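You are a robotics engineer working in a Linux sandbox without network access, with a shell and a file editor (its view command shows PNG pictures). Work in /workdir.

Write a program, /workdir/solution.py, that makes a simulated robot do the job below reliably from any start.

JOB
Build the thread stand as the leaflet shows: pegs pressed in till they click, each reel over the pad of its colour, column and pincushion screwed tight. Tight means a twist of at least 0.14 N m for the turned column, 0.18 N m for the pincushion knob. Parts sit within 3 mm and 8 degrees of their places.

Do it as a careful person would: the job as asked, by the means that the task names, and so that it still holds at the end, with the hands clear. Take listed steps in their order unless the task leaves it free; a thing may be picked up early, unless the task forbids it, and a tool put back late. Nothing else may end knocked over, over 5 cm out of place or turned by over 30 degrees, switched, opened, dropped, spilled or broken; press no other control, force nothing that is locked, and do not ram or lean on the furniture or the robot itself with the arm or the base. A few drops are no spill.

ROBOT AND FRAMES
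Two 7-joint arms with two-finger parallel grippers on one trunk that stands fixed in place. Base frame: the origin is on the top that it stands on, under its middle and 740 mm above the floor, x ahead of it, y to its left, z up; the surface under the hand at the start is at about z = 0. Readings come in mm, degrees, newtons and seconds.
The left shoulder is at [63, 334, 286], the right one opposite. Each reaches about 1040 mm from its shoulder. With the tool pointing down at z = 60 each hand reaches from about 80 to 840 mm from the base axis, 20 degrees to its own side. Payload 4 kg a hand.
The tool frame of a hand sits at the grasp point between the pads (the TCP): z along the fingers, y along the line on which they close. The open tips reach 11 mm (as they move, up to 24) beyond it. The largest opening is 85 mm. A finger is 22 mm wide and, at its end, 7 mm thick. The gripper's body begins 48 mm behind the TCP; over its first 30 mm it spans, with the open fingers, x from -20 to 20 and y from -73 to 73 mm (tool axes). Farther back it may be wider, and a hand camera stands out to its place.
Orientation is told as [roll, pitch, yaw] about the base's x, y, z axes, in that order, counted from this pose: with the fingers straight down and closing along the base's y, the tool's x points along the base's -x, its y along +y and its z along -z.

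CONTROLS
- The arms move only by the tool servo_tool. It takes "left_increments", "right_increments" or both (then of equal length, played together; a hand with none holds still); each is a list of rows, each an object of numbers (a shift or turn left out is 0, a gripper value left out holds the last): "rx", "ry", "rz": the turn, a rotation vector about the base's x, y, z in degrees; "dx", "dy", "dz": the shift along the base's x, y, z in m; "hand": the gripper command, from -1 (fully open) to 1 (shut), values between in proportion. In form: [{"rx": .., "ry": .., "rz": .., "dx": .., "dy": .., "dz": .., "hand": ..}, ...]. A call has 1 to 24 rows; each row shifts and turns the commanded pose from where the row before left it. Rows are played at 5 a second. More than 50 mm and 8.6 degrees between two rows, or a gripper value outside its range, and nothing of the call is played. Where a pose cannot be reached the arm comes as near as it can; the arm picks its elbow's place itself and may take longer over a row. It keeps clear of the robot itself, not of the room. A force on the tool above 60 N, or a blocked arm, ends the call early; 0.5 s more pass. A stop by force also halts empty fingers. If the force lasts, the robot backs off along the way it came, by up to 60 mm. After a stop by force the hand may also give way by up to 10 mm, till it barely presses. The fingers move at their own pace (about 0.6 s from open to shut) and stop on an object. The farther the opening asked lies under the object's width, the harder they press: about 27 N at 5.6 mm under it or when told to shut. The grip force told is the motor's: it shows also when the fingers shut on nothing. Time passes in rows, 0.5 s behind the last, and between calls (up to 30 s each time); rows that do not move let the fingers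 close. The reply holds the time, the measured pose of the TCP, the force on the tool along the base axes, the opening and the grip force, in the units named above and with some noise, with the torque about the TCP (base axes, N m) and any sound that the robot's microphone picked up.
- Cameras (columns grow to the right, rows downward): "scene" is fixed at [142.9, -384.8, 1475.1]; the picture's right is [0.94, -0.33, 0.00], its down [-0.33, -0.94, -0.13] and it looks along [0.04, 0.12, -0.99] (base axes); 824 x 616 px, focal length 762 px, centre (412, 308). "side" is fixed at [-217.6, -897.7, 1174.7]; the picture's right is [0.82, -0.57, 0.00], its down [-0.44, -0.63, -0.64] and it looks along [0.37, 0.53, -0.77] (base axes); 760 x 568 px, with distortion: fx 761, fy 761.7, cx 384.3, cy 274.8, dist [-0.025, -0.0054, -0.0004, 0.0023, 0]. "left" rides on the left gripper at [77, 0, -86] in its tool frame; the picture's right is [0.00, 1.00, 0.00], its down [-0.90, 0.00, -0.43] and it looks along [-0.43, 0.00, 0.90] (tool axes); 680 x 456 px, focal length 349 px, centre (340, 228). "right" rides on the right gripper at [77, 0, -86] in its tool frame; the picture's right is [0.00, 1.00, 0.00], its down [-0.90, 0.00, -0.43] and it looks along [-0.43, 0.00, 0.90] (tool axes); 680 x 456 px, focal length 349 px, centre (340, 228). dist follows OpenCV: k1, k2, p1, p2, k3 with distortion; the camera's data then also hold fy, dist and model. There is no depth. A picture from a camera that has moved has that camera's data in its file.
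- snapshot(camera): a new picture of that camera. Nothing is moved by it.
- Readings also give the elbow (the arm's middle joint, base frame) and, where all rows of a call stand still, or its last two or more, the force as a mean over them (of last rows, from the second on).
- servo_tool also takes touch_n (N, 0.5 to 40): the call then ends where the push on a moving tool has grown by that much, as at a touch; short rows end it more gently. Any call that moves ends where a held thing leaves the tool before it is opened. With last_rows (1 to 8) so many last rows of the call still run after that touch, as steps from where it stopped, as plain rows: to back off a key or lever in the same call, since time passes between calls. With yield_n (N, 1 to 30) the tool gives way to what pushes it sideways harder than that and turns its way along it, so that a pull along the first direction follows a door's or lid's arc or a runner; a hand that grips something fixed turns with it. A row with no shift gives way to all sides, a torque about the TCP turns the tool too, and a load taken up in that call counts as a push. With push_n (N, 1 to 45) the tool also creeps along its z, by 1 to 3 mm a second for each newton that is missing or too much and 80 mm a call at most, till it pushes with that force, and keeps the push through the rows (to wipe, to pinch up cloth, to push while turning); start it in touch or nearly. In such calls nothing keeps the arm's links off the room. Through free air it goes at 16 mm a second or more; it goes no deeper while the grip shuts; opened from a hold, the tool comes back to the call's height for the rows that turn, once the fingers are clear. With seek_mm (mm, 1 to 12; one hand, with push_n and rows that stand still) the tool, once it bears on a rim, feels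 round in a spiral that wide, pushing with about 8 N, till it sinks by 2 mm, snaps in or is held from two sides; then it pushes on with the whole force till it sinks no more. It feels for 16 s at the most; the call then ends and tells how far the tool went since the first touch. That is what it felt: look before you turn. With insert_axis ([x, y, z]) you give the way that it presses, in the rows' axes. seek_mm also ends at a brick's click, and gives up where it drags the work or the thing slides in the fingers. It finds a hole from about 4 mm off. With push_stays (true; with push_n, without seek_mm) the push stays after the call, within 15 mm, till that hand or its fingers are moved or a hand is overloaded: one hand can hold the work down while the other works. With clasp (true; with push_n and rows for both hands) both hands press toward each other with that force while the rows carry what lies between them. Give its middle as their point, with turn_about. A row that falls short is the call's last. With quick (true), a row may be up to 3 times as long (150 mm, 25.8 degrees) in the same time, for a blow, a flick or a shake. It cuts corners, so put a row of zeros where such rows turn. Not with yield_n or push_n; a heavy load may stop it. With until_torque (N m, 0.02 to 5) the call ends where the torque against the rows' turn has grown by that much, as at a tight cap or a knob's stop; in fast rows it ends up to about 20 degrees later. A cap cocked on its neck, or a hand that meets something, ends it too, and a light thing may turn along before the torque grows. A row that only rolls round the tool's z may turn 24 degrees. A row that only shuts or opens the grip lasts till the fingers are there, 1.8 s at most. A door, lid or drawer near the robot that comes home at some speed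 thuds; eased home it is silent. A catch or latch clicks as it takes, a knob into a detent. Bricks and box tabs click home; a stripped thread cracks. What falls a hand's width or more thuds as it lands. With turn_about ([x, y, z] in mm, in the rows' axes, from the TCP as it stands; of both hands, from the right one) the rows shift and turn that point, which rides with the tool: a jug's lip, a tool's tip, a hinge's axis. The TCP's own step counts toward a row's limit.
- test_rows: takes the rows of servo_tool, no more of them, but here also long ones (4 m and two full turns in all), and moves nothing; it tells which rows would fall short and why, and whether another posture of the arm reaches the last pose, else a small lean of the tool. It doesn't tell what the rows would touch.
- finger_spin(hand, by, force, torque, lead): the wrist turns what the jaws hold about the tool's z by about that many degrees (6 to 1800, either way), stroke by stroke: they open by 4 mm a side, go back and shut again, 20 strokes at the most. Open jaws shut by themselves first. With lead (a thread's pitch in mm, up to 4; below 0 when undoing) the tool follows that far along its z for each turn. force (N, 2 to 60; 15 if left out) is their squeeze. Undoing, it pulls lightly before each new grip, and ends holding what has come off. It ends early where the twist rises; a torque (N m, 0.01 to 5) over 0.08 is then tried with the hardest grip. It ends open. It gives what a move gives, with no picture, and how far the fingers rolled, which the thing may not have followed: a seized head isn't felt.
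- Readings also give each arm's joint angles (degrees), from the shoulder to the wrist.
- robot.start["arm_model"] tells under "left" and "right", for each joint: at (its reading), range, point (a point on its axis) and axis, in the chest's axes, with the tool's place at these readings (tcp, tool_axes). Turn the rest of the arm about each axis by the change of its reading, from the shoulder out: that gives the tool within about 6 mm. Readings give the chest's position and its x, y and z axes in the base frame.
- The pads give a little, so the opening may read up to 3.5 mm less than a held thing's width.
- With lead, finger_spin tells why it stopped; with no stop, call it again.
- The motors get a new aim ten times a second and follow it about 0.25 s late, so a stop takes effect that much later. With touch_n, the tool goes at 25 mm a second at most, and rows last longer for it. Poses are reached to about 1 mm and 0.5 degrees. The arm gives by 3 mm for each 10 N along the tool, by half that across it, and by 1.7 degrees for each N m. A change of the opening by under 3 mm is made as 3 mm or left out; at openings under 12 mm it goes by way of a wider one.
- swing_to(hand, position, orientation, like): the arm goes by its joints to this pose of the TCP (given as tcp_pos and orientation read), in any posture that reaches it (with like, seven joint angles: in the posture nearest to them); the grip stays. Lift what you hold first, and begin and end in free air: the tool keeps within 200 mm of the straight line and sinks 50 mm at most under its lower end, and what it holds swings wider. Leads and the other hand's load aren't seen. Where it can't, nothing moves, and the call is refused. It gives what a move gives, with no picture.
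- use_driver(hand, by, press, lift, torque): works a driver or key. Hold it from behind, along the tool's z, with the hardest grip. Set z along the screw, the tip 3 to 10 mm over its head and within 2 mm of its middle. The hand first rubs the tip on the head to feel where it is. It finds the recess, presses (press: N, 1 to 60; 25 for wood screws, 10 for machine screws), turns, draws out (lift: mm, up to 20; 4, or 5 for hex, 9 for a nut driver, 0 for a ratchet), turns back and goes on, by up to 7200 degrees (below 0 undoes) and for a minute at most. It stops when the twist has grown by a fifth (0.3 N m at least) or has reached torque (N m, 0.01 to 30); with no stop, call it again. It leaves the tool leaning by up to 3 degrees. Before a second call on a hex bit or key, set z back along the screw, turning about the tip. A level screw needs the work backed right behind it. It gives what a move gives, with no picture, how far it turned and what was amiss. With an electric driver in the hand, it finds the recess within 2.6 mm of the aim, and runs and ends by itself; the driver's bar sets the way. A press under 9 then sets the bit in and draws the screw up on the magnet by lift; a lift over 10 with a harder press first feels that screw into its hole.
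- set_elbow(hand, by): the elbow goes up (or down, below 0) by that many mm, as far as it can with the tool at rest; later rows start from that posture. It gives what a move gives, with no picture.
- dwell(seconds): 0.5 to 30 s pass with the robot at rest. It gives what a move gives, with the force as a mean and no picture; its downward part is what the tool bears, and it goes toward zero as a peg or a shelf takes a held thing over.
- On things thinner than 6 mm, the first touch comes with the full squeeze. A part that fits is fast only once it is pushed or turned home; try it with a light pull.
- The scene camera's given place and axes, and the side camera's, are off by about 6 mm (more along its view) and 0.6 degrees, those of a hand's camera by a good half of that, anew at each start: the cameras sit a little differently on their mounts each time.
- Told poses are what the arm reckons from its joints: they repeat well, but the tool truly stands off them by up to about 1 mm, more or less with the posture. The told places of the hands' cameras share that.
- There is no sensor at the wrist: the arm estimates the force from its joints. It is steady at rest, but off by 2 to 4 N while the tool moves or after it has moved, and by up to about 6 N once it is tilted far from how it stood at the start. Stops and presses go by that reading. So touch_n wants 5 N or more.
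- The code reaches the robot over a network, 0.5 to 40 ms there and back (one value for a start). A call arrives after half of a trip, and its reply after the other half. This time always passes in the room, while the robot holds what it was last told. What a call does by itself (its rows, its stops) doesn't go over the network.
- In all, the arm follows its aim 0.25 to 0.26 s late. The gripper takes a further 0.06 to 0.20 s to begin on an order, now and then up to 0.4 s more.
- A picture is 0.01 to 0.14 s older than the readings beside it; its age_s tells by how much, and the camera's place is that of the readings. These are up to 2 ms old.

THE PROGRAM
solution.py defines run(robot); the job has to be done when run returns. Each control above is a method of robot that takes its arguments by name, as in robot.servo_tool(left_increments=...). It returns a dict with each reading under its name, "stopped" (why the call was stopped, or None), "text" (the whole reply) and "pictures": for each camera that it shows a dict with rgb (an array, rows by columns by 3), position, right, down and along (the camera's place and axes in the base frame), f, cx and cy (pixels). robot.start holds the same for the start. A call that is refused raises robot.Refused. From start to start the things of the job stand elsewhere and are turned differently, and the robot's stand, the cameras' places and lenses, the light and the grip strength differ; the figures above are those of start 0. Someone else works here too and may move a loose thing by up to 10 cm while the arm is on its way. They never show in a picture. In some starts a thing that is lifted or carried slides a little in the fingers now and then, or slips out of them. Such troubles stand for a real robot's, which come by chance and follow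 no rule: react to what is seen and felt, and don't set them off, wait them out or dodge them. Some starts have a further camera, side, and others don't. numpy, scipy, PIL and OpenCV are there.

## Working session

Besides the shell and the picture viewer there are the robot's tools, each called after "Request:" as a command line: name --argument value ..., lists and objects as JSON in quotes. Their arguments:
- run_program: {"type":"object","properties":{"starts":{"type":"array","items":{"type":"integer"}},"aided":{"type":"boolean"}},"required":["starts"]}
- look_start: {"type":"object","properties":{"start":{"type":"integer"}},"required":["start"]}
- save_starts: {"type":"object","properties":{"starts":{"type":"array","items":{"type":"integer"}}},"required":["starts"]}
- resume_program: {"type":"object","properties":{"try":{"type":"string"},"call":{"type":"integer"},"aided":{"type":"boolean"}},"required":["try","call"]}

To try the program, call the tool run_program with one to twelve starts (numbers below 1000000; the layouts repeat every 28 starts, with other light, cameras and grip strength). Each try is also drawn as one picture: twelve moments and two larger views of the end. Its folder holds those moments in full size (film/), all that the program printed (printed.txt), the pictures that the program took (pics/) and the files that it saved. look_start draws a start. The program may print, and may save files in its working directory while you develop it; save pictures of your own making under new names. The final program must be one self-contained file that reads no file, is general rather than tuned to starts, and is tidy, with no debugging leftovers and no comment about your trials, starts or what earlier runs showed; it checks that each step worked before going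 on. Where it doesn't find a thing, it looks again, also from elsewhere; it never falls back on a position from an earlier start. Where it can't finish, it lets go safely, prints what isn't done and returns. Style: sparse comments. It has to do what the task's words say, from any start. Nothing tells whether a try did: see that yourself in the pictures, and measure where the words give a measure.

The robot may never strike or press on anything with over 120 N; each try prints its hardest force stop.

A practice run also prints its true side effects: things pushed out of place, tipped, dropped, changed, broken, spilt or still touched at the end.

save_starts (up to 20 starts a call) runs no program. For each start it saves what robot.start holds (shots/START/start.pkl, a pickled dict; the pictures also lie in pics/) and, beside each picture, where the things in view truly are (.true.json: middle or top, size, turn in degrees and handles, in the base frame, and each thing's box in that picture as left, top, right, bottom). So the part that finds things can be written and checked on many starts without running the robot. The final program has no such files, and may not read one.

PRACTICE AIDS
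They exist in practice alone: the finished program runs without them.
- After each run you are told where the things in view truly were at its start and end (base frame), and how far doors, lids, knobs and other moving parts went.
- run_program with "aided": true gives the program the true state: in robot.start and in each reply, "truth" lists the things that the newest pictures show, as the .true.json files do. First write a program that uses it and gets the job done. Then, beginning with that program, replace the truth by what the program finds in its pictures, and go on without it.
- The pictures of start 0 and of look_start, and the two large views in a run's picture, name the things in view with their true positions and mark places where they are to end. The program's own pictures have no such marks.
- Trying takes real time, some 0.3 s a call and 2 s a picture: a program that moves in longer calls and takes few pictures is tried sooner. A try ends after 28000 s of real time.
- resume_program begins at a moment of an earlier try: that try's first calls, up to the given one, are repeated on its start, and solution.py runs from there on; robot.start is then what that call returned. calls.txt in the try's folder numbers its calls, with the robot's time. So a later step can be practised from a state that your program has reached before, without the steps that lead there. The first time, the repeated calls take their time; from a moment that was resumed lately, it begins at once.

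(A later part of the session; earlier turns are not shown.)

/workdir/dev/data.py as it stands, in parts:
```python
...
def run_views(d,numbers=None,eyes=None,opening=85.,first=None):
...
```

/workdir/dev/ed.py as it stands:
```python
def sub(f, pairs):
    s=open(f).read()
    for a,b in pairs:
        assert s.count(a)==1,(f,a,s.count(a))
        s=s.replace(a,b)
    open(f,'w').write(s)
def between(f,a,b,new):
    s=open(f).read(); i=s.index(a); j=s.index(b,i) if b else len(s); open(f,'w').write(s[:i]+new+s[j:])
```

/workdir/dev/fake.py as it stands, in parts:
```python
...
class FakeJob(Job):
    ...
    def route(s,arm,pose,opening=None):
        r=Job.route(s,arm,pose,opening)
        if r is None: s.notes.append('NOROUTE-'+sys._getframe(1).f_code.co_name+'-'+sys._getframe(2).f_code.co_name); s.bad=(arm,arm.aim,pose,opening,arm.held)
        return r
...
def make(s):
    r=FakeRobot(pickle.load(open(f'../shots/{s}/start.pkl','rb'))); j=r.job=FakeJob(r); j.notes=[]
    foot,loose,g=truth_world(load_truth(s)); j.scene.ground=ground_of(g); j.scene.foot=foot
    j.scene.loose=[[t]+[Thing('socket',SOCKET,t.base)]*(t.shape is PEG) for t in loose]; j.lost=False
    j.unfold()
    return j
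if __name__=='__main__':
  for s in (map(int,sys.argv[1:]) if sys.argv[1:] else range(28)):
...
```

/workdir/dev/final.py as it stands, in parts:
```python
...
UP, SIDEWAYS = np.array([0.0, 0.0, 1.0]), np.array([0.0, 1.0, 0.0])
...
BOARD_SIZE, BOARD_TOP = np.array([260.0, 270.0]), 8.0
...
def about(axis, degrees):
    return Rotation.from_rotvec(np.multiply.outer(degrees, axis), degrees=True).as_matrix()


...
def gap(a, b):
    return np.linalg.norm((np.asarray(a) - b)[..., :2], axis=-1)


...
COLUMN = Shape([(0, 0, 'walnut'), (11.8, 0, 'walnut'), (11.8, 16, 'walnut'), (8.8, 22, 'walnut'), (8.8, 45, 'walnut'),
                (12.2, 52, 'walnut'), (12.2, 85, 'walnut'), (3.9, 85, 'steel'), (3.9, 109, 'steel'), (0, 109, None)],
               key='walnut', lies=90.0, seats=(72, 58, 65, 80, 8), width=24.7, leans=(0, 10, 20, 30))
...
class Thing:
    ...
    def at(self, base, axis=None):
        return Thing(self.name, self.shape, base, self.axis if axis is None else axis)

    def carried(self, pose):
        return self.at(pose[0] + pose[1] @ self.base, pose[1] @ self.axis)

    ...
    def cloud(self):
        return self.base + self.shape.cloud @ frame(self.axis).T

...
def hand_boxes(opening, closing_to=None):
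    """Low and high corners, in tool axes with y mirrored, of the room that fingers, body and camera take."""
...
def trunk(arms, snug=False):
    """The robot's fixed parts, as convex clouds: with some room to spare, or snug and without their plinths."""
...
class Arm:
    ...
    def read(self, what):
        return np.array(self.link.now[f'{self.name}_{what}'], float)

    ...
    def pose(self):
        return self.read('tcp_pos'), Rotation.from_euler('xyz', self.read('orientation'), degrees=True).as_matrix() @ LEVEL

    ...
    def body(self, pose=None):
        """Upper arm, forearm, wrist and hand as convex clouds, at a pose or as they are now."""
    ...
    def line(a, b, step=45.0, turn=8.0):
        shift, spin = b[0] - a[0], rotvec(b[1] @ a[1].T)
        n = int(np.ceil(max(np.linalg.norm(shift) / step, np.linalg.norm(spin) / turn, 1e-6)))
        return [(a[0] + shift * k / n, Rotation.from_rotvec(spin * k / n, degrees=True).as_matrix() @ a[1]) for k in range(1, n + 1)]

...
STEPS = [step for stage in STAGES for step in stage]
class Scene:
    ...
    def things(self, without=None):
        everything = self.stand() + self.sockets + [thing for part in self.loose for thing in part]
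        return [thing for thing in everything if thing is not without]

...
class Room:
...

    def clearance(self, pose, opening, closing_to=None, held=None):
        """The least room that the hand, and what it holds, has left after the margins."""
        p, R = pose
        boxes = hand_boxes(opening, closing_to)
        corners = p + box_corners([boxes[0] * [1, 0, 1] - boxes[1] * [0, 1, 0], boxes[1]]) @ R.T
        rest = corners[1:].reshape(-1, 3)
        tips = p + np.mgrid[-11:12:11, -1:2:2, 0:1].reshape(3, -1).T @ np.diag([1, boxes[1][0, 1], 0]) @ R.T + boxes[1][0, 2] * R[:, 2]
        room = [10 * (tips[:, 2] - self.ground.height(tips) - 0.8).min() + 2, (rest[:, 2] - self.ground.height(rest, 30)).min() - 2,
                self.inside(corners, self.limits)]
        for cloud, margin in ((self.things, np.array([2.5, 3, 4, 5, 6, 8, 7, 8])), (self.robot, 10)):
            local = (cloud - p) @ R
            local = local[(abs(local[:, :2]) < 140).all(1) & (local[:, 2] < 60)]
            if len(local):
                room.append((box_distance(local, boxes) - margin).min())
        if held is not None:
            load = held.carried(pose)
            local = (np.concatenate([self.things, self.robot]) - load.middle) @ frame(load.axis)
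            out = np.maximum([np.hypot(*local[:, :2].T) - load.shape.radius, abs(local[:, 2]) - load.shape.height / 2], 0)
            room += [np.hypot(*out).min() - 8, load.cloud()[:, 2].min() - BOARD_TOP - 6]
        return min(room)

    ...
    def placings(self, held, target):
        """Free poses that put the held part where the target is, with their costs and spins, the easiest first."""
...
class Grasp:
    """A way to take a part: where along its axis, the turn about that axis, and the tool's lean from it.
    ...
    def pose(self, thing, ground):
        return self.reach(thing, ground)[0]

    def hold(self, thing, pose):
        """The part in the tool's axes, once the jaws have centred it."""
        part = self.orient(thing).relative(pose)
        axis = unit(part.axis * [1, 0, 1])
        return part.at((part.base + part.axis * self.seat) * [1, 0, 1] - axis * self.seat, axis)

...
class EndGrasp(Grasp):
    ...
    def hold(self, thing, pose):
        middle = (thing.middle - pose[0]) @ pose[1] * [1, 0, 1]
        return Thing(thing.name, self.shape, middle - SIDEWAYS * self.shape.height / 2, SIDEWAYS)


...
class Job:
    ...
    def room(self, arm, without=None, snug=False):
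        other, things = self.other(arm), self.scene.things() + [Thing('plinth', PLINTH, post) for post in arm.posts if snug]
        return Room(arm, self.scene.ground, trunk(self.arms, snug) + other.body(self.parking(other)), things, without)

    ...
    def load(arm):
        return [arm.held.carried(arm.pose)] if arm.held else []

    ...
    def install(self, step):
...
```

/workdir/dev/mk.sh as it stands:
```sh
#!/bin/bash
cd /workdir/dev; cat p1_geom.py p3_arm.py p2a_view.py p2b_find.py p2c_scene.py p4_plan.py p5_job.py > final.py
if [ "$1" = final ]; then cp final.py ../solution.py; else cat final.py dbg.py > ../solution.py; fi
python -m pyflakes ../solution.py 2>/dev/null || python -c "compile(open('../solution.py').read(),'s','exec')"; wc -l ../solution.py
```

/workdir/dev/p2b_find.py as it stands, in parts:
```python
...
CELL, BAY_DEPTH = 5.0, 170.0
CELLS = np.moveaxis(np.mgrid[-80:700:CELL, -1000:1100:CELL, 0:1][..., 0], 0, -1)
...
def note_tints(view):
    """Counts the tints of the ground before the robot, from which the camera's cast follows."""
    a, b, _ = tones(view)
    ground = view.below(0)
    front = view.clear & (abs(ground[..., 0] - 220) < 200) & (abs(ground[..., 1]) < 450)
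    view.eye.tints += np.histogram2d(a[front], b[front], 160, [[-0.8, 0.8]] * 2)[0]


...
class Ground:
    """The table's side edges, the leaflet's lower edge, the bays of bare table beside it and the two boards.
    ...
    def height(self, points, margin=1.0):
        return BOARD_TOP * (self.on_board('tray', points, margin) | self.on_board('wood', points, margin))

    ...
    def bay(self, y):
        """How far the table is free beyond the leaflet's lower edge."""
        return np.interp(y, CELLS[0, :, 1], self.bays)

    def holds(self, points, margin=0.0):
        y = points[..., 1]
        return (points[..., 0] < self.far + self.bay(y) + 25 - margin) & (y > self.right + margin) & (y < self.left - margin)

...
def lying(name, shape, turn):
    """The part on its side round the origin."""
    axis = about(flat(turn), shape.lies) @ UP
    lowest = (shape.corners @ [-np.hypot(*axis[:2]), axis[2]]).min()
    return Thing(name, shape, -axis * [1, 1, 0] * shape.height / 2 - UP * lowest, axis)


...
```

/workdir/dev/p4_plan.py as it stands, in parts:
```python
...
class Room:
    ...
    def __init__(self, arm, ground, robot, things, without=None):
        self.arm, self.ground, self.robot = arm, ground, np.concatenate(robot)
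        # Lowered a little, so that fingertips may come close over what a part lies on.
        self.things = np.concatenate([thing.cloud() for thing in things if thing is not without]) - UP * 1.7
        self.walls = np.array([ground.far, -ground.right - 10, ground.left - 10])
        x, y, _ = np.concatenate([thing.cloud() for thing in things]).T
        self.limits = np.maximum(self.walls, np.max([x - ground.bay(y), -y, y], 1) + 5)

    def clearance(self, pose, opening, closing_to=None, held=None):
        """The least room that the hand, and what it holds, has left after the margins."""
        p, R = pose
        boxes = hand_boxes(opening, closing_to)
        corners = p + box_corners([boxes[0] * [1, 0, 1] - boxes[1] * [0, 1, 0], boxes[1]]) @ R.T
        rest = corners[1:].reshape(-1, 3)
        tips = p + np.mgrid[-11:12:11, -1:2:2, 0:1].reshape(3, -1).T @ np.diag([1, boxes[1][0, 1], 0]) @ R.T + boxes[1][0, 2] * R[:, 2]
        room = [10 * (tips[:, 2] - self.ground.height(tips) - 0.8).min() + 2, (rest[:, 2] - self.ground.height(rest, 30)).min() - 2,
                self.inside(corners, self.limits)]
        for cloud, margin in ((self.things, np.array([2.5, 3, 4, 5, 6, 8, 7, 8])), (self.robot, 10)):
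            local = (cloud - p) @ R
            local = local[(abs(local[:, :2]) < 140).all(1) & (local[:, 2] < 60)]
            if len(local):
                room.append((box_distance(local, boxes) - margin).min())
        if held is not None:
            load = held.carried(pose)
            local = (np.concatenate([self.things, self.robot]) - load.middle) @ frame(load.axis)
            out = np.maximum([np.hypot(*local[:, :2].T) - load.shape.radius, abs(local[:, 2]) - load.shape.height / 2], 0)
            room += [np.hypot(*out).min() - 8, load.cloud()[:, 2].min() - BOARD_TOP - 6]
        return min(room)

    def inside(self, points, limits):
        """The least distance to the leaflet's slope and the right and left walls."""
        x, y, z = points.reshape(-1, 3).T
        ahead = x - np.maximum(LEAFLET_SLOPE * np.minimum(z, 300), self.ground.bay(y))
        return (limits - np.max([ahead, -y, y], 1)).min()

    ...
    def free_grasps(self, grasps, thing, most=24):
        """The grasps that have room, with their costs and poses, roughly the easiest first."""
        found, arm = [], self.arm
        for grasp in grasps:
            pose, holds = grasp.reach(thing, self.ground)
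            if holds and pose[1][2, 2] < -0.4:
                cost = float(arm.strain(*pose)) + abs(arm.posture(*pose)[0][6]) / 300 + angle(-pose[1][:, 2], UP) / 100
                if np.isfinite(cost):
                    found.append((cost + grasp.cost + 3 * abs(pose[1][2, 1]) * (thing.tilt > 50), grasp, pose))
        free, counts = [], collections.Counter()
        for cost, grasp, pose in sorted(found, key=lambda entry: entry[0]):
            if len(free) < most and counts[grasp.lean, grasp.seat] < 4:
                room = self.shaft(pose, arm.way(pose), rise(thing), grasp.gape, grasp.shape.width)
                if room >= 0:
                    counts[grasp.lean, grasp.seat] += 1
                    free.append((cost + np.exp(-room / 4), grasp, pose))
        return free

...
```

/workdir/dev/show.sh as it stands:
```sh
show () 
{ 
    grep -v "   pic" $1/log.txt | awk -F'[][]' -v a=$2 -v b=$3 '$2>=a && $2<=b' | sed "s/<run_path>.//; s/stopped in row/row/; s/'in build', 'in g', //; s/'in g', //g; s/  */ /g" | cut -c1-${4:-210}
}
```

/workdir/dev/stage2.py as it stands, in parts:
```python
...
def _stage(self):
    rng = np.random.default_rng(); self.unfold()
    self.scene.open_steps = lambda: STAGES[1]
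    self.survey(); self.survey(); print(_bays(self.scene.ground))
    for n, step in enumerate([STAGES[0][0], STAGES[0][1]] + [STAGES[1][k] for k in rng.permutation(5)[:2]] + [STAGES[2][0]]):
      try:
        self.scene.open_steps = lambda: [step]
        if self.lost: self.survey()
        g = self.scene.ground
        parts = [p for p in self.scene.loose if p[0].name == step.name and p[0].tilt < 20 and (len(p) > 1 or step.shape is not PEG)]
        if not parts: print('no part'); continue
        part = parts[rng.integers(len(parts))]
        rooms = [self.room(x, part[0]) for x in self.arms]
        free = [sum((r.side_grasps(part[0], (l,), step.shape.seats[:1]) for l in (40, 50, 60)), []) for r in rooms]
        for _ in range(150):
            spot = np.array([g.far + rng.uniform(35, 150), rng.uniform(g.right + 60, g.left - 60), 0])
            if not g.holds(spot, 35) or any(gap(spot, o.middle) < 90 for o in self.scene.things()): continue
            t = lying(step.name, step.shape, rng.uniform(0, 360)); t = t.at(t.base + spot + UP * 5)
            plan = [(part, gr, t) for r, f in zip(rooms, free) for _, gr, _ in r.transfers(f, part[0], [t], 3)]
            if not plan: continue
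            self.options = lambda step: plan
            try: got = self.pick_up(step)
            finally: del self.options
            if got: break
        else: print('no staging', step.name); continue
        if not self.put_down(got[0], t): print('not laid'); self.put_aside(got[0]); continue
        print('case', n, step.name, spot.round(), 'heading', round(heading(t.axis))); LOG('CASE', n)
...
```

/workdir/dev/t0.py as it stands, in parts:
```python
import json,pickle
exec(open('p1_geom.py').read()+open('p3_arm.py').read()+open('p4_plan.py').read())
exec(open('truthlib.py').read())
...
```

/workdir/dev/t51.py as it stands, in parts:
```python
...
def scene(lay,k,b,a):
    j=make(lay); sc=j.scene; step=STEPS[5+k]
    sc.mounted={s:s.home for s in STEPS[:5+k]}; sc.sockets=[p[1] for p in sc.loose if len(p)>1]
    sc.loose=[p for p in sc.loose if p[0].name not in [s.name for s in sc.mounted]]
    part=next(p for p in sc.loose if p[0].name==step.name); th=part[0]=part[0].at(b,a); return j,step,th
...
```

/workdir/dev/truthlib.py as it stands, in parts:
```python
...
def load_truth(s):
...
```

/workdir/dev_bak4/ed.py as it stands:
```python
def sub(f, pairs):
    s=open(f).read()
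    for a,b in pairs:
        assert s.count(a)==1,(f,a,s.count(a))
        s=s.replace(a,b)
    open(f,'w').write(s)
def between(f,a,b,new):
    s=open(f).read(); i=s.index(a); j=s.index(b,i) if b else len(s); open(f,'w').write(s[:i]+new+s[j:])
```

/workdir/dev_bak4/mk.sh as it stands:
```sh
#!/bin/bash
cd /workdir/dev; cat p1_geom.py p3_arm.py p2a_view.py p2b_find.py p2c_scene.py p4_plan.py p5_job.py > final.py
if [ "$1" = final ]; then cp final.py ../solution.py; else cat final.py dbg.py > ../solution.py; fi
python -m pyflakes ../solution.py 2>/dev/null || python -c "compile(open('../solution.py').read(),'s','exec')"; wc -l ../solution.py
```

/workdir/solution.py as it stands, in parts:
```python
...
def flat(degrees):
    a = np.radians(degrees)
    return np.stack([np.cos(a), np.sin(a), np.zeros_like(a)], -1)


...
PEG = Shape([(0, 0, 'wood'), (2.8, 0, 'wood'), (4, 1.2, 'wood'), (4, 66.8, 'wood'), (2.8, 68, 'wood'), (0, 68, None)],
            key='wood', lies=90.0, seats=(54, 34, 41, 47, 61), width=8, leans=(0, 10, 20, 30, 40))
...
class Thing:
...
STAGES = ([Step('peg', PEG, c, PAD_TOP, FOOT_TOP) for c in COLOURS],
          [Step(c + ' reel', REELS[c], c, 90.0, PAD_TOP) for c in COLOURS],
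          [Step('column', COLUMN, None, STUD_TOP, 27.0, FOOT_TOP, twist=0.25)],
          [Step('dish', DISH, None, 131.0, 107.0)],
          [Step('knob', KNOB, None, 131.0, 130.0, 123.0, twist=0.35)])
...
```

```bash
cd /workdir/dev; awk -F'[][]' '$2>=523 && $2<=546' ../runs/041_start360/log.txt | grep " pic " | awk '{printf "%s ", $3}'; echo; cat > t56.py <<'E'
import sys
sys.argv=sys.argv[:1]
exec(open('fake.py').read().split("if __name__")[0])
exec(open('data.py').read())
class _A:
    def __init__(s,y): s.shoulder=np.array([60.,y,286.])
BODIES=trunk([_A(330),_A(-330)])
nums=[int(l.split()[2]) for l in open('../runs/041_start360/log.txt') if ' pic ' in l and 523<=int(l[1:l.index(']')])<=546]
eyes,views=run_views('041_start360',nums)
for v in views: note_tints(v)
g=Ground(views); print(g.right,g.left,g.far,'bay',g.bay(np.arange(-400,101,50.)))
j=make(24); j.scene.ground=g; g.boards=j.scene.ground.boards if g.boards else {}
arm=j.arms[0]; j.scene.loose=[p for p in j.scene.loose if p[0].name!='column']
t=lying('column',COLUMN,-176.+90); t=t.at(t.base+[459,-154,0])
j.scene.loose.append([t]); room=j.room(arm,t); print('limits with the column',room.limits)
gr=Grasp(arm,t,False,72,180.,-60,None); pose=gr.pose(t,g); print(pose[0],'clearance',room.clearance(pose,38))
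j.scene.loose.pop(); arm.held=gr.hold(t,pose); arm.aim=(pose[0]+UP*75,pose[1]); room=j.room(arm); print('limits after',room.limits,'start clearance',room.clearance(arm.aim,24.7,held=arm.held))
for _,spin,q in room.placings(arm.held,t.at([145,775,0],UP))[:1]:
    r=j.route(arm,(q[0]+UP*45,q[1]))
    for p in r or []: print(p[0],round(room.clearance(p,24.7,held=arm.held)))
E
python t56.py
```

```text
93 94 95 96 97 98 99 100 101 102 
-405.0 870.0 367.49993896484375 bay [170. 170. 170. 170. 140.  40.   0.   0.   0.   0.   0.]
limits with the column [496.5 395.  860. ]
[ 435.8 -155.6   26.9] clearance 14.467279858881575
limits after [367.5 395.  860. ] start clearance -44.61160412017347
[ 409.9 -153.8  110.8] -15
[ 382.7 -153.7  119.7] 13
[ 354.6 -155.   128.6] 31
[ 326.2 -157.6  137.5] 33
[ 326.2 -157.6  137.5] 33
[ 335.4 -111.8  138.9] 45
[343.4 -70.2 140.4] 40
[350.3 -31.9 141.8] 36
[357.1   9.3 143.5] 32
[363.   51.5 145.4] 29
[367.4  90.9 147.2] 26
[370.5 134.  149.4] 23
[371.7 175.  151.6] 21
[370.7 217.2 154.1] 21
[367.2 258.4 156.6] 22
[360.8 300.9 159.4] 25
[355.8 340.8 162.2] 26
[346.3 381.7 165.3] 30
[331.5 420.9 168.4] 39
[311.6 457.7 171.5] 52
[287.  493.1 174.8] 70
[265.7 527.7 178.2] 67
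[243.  562.7 181.8] 54
[221.2 598.1 185.4] 58
[202.2 634.3 188.9] 79
[187.  674.3 192.1] 87
[178.  710.9 194.6] 81
[171.6 756.9 197. ] 45
[171.6 756.9 197. ] 45
[168.  758.3 186.5] 49
[165.  759.8 176. ] 52
[162.4 761.3 165.4] 54
[160.4 763.  154.8] 56
[159.  764.6 144.2] 51
[158.1 766.2 133.5] 41
[157.8 767.6 122.8] 31
```

```bash
cd /workdir/dev; cat >> t56.py <<'E'
print('--- against the true leaflet')
def depth(points):
    x,y,z=points.T; m=(y>109)&(y<529)&(z<265)
    return (x-382-0.5*z)[m].max() if m.any() else -99
for _,spin,q in room.placings(arm.held,t.at([145,775,0],UP)):
    r=j.route(arm,(q[0]+UP*45,q[1]))
    if r: print('spin',spin,len(r),'rows; held part goes in by %.0f mm, hand by %.0f'%(max(depth(arm.held.carried(p).cloud()) for p in r),max(depth(arm.body(p)[3]) for p in r)))
E
python t56.py | sed -n '/---/,$p'
```

```text
--- against the true leaflet
spin 330.0 36 rows; held part goes in by 4 mm, hand by -34
spin 315.0 37 rows; held part goes in by 11 mm, hand by -29
spin 180.0 40 rows; held part goes in by 17 mm, hand by -46
spin 195.0 40 rows; held part goes in by 17 mm, hand by -39
spin 210.0 38 rows; held part goes in by 28 mm, hand by -1
spin 300.0 38 rows; held part goes in by 16 mm, hand by 2
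```

```bash
cd /workdir/dev; python - <<'E'
from ed import *
sub('p4_plan.py',[
('''        self.limits = np.maximum(self.walls, np.max([x - ground.bay(y), -y, y], 1) + 5)
''','''        self.limits = np.clip(np.max([x - ground.bay(y), -y, y], 1) + 5, self.walls, self.walls + [40, 90, 90])
'''),
('''load.cloud()[:, 2].min() - BOARD_TOP - 6]''','''load.cloud()[:, 2].min() - BOARD_TOP - 6, self.inside(load.cloud(), self.limits)]''')])
E
python t56.py | sed -n '/---/,$p'; (python fake.py $(seq 0 13) > f3.out 2>&1 & python fake.py $(seq 14 27) > f4.out 2>&1; wait); diff <(cat f1.out f2.out | sed 's/ [0-9]*s$//') <(cat f3.out f4.out| sed 's/ [0-9]*s$//') && echo "plans unchanged"; source show.sh; grep -E "foot found|STEP|CASE|TROUBLE" ../runs/041_start338/log.txt | cut -c1-150
```

```text
--- against the true leaflet
spin 330.0 36 rows; held part goes in by 4 mm, hand by -34
spin 315.0 34 rows; held part goes in by -25 mm, hand by -32
spin 180.0 40 rows; held part goes in by 17 mm, hand by -46
spin 195.0 40 rows; held part goes in by 17 mm, hand by -39
spin 210.0 38 rows; held part goes in by 28 mm, hand by -1
spin 300.0 42 rows; held part goes in by -54 mm, hand by -73
plans unchanged
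[44]   foot found True foot [292.3 -68.6  17.5] t0.0 err [ 0.3  1.4 -0.5] tt0 [0.63, 0.63]
[143]   foot found True foot [293.2 -69.   17.5] t0.0 err [ 1.2  1.  -0.5] tt0 [0.89, 0.89]
[189] CASE 4
[216]   foot found True foot [293.2 -69.1  17.5] t0.0 err [ 1.2  0.9 -0.5] tt0 [0.93, 0.92]
[246] TROUBLE <run_path>.Trouble: the column is not to be seen ['in _get', 'in fetch', 'in pick_up', 'in options']
[295]   foot found True foot [293.3 -69.   17.5] t0.0 err [ 1.3  1.  -0.5] tt0 [0.87, 0.87]
```

```bash
cd /workdir/dev; python - <<'E'
from ed import *
sub('p4_plan.py',[
('''        found, arm = [], self.arm
        for grasp in grasps:
''','''        found, arm = [], self.arm
        for grasp in grasps if self.inside(thing.cloud(), self.limits) > 0 else []:
''')])
E
cat > t57.py <<'E'
# parts beside / before the leaflet: does any planned way touch the true leaflet?
import sys
args=sys.argv[1:]; sys.argv=sys.argv[:1]
exec(open('fake.py').read().split("if __name__")[0])
rng=np.random.default_rng(int(args[0]))
for k in range(int(args[1])):
    s=int(rng.choice([0,3,6,9,12,15,18,21,24,27])); j=make(s); g=j.scene.ground
    L=[t for t in load_truth(s) if 'leaflet' in t['name']][0]; c=np.array(L['centre'],float)*[1,1,0]; A=about(UP,L['yaw']+90.)
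    y=CELLS[0,:,1]; bare=abs(y-c[1])>210+rng.uniform(0,30)
    g.bays=np.clip(2*CELL*ndimage.distance_transform_edt(bare)-40,0,BAY_DEPTH)
    def depth(P):
        x,y,z=((P-c)@A).T; m=(z<265)
        return np.minimum(x+96-0.5*z,210-abs(y))[m].max() if m.any() else -99
    step=STEPS[rng.choice([0,5,6,10,12])]
    while 1:
        spot=np.array([g.far+rng.uniform(-30,150),rng.uniform(g.right+40,g.left-40),0])
        t=lying(step.name,step.shape,rng.uniform(0,360)); t=t.at(t.base+spot)
        if depth(t.cloud())<-1 and g.holds(spot,-20) and not g.height(t.cloud(),0).any() and all(gap(spot,o.middle)>o.shape.radius+50 for o in j.scene.things()): break
    j.scene.loose=[p for p in j.scene.loose if p[0].name!=step.name]+[[t]]
    worst=[-99]; f=Arm.follow
    def follow(arm,poses,*a,**kw):
        for p in [q for a_,b_ in zip([arm.aim]+poses,poses) for q in arm.line(a_,b_,15.,5.)]:
            b=hand_boxes(arm.opening); H=np.concatenate([np.mgrid[0:1:4j,0:1:4j,0:1:4j].reshape(3,-1).T*(hi-lo)+lo for lo,hi in zip(*b)]); H=np.concatenate([H,H*[1,-1,1]])
            worst[0]=max(worst[0],depth(p[0]+H@p[1].T),depth(arm.held.carried(p).cloud()) if arm.held else -99)
        return f(arm,poses,*a,**kw)
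    Arm.follow=follow
    try:
        j.install(step); r='ok'
    except Trouble as e: r=str(e)
    Arm.follow=f
    print(s,step.name,'beyond %.0f, beside %.0f:'%(spot[0]-g.far,abs(spot[1]-c[1])-210),r,'| deepest %.0f'%worst[0],'TOUCH'*int(worst[0]>0),flush=True)
E
(timeout 560 python t57.py 1 30 > o1 2>&1 & timeout 560 python t57.py 2 30 > o2 2>&1; wait); cat o1 o2
```

```text
12 yellow reel beyond -4, beside 382: ok | deepest -86 
24 yellow reel beyond 112, beside 112: ok | deepest -41 
27 peg beyond 20, beside -186: ok | deepest -14 
21 knob beyond 67, beside 115: the knob is out of reach | deepest -99 
9 knob beyond 80, beside 280: ok | deepest -75 
21 yellow reel beyond 77, beside 135: ok | deepest -65 
15 yellow reel beyond 106, beside 101: ok | deepest -46 
0 column beyond 85, beside 163: ok | deepest -61 
24 peg beyond 119, beside 172: ok | deepest -39 
6 red reel beyond 119, beside 229: ok | deepest -39 
21 red reel beyond 17, beside -60: ok | deepest -1 
9 column beyond 149, beside 116: the column is out of reach | deepest -99 
9 peg beyond 36, beside 277: ok | deepest -66 
12 red reel beyond 109, beside 191: ok | deepest -51 
21 yellow reel beyond 58, beside 192: ok | deepest -82 
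27 yellow reel beyond 23, beside 157: ok | deepest -67 
27 peg beyond 41, beside 72: the peg is out of reach | deepest -99 
15 red reel beyond 83, beside 139: ok | deepest -64 
15 red reel beyond -27, beside -103: ok | deepest -34 
21 red reel beyond 50, beside 197: ok | deepest -92 
9 peg beyond 150, beside 93: the peg is out of reach | deepest -99 
6 column beyond 56, beside 274: ok | deepest -55 
3 yellow reel beyond 111, beside 176: ok | deepest -45 
24 knob beyond 73, beside 287: ok | deepest -45 
24 peg beyond -6, beside 423: the peg is out of reach | deepest -99 
21 peg beyond 51, beside 288: ok | deepest -63 
6 column beyond 122, beside 288: ok | deepest -45 
0 peg beyond -13, beside -86: ok | deepest -22 
18 red reel beyond 79, beside 438: ok | deepest -62 
21 column beyond 39, beside 426: ok | deepest -99 
24 red reel beyond 117, beside 368: ok | deepest -40 
24 column beyond 71, beside 297: ok | deepest -42 
18 column beyond 84, beside 272: ok | deepest -35 
9 red reel beyond 92, beside 198: ok | deepest -99 
12 yellow reel beyond 77, beside 277: ok | deepest -56 
12 knob beyond -12, beside 299: ok | deepest -99 
15 yellow reel beyond 77, beside 227: ok | deepest -54 
9 peg beyond 61, beside 304: ok | deepest -99 
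0 yellow reel beyond 61, beside 356: ok | deepest -99 
3 column beyond 111, beside 464: the column is out of reach | deepest -99 
12 peg beyond -10, beside 276: ok | deepest -80 
9 yellow reel beyond 64, beside 402: ok | deepest -91 
27 red reel beyond 134, beside 391: the red reel is out of reach | deepest -99 
18 red reel beyond 109, beside 402: ok | deepest -77 
0 yellow reel beyond 133, beside 238: ok | deepest -62 
6 peg beyond 81, beside 324: ok | deepest -92 
0 column beyond 50, beside 163: ok | deepest -74 
21 yellow reel beyond 43, beside 309: ok | deepest -50 
0 knob beyond -11, beside 387: ok | deepest -89 
24 column beyond -9, beside 272: ok | deepest -35 
18 red reel beyond 95, beside 180: ok | deepest -64 
24 peg beyond 72, beside 263: ok | deepest -42 
3 column beyond 59, beside 206: ok | deepest -99 
12 knob beyond 5, beside 266: ok | deepest -99 
12 knob beyond 112, beside 115: the knob is out of reach | deepest -99 
27 red reel beyond 13, beside 261: ok | deepest -99 
18 peg beyond 4, beside -94: ok | deepest -13 
27 column beyond 21, beside 404: ok | deepest -99 
0 column beyond 18, beside 377: ok | deepest -84 
6 knob beyond -2, beside -96: ok | deepest -6 
```

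```bash
cd /workdir; ls runs/039_start296/film; cat > dev/ends.py <<'E'
import sys,glob,cv2,numpy as np
ims=[]
for d in sorted(sum((glob.glob(f'/workdir/runs/{r}_start*') for r in sys.argv[1:]),[])):
    fs=sorted(f for f in glob.glob(d+'/film/*.png')+glob.glob(d+'/film/*.jpg') if f.split('/')[-1][0].isdigit())
    pair=[cv2.resize(cv2.imread(f),(300,225),interpolation=cv2.INTER_AREA) for f in (fs[0],fs[-1])]
    cv2.putText(pair[0],d.split('start')[1],(5,20),0,0.7,(0,255,255),2); ims.append(np.hstack(pair))
while len(ims)%3: ims.append(0*ims[0])
cv2.imwrite('/workdir/my/ends.png',np.vstack([np.hstack(ims[i:i+3]) for i in range(0,len(ims),3)]))
E
python dev/ends.py 039; cd dev; python - <<'E'
from ed import *
s=open('stage2.py').read()
s=s.replace("[STAGES[0][0], STAGES[0][1]] + [STAGES[1][k] for k in rng.permutation(5)[:2]] + [STAGES[2][0]]","[STAGES[0][0], STAGES[0][1], STAGES[2][0], STAGES[0][2], STAGES[2][0]]")
s=s.replace("for l in (40, 50, 60))","for l in ((0, 20) if step.shape is PEG else (40, 50, 60)))")
s=s.replace("            plan = [(part, gr, t)","            if step.shape is PEG: t = Thing('peg', PEG, spot + UP * 2, about(flat(rng.uniform(0, 360)), 20.) @ UP)\n            plan = [(part, gr, t)")
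open('stage2.py','w').write(s)
E
./mk.sh; cat stage2.py >> ../solution.py; python -m py_compile ../solution.py
```

```text
00_0s.png
01_35s.png
02_73s.png
03_109s.png
04_139s.png
05_191s.png
06_269s.png
07_332s.png
08_419s.png
09_521s.png
10_815s.png
11_951s.png
2120 ../solution.py
```

View /workdir/my/ends.png

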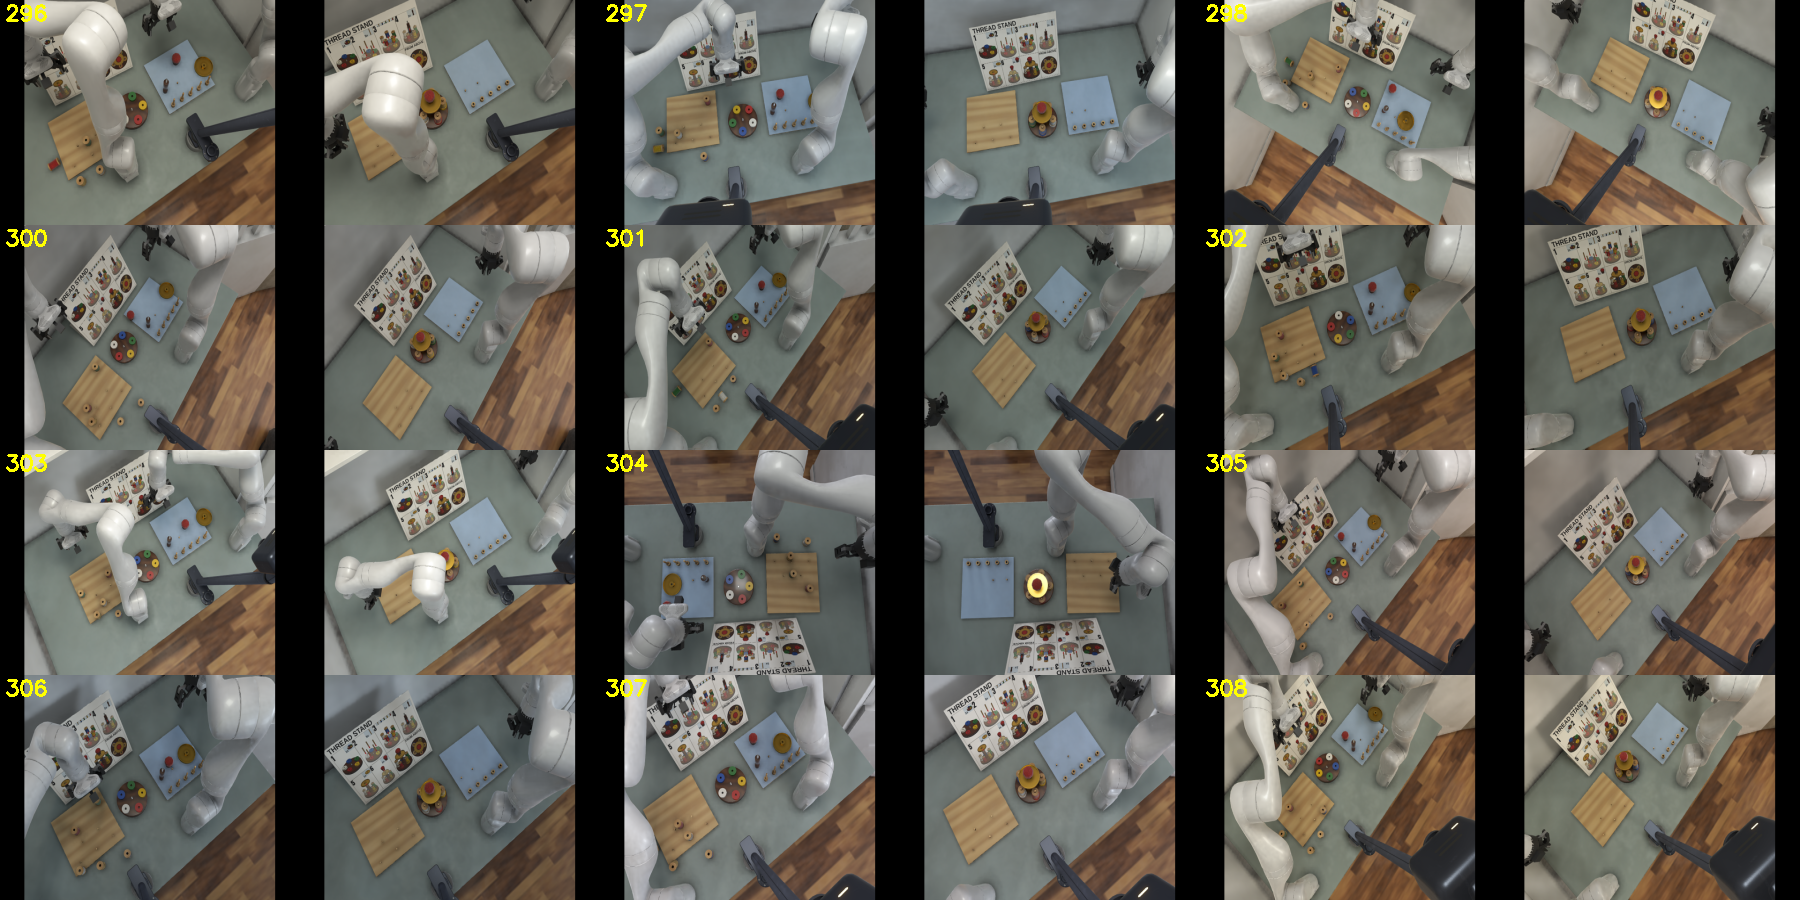

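```bash
cd /workdir; ls; ls dev keep; cat dev/mk.sh; wc -l dev/p*.py solution.py; ls runs | tail -20
```

```text
__pycache__
dev
dev_bak1
dev_bak2
dev_bak3
dev_bak4
dev_bak5
keep
my
pics
runs
shots
solution.py
start0
dev:
base0.py
collect.py
colours.pkl
data.py
dbg.py
dropped.pkl
drops.py
e1.py
e2.py
e3.py
e4.py
e5.py
e6.py
ed.py
ends.py
f1.out
f2.out
f3.out
f4.out
fake.py
final.py
g1.py
g2.py
g3.py
held.py
inject.py
lib.py
meas.py
mk.sh
mkres.sh
mont.py
o1
o2
ortho.py
p1_geom.py
p2a_view.py
p2b_find.py
p2c_scene.py
p3_arm.py
p4_plan.py
p5_job.py
pr.sh
probe1.py
probe2.py
probe3.py
res.py
s1.py
shapefit.py
show.sh
stage.py
stage2.py
t0.py
t1.py
t10.py
t11.py
t12.py
t13.py
t14.py
t15.py
t16.py
t17.py
t18.py
t19.py
t2.py
t20.py
t21.py
t22.py
t23.py
t24.py
t25.py
t26.py
t27.py
t28.py
t29.py
t3.py
t30.py
t31.py
t32.py
t33.py
t34.py
t35.py
t36.py
t37.py
t38.py
t39.py
t4.py
t40.py
t41.py
t42.py
t43.py
t44.py
t45.py
t46.py
t47.py
t48.py
t49.py
t5.py
t50.py
t51.py
t52.py
t53.py
t54.py
t55.py
t56.py
t57.py
t6.out
t6.py
t7.py
t8.py
t9.py
t_plan.py
truthlib.py
worlds.pkl

keep:
solution_019.py
solution_026.py
#!/bin/bash
cd /workdir/dev; cat p1_geom.py p3_arm.py p2a_view.py p2b_find.py p2c_scene.py p4_plan.py p5_job.py > final.py
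if [ "$1" = final ]; then cp final.py ../solution.py; else cat final.py dbg.py > ../solution.py; fi
python -m pyflakes ../solution.py 2>/dev/null || python -c "compile(open('../solution.py').read(),'s','exec')"; wc -l ../solution.py
   276 dev/p1_geom.py
   135 dev/p2a_view.py
   391 dev/p2b_find.py
   140 dev/p2c_scene.py
   261 dev/p3_arm.py
   250 dev/p4_plan.py
   597 dev/p5_job.py
    33 dev/probe1.py
    34 dev/probe2.py
    19 dev/probe3.py
  2177 solution.py
  4313 total
039_start296
039_start297
039_start298
039_start300
039_start301
039_start302
039_start303
039_start304
039_start305
039_start306
039_start307
039_start308
040_start310
040_start326
040_start331
040_start332
041_start338
041_start354
041_start359
041_start360
```

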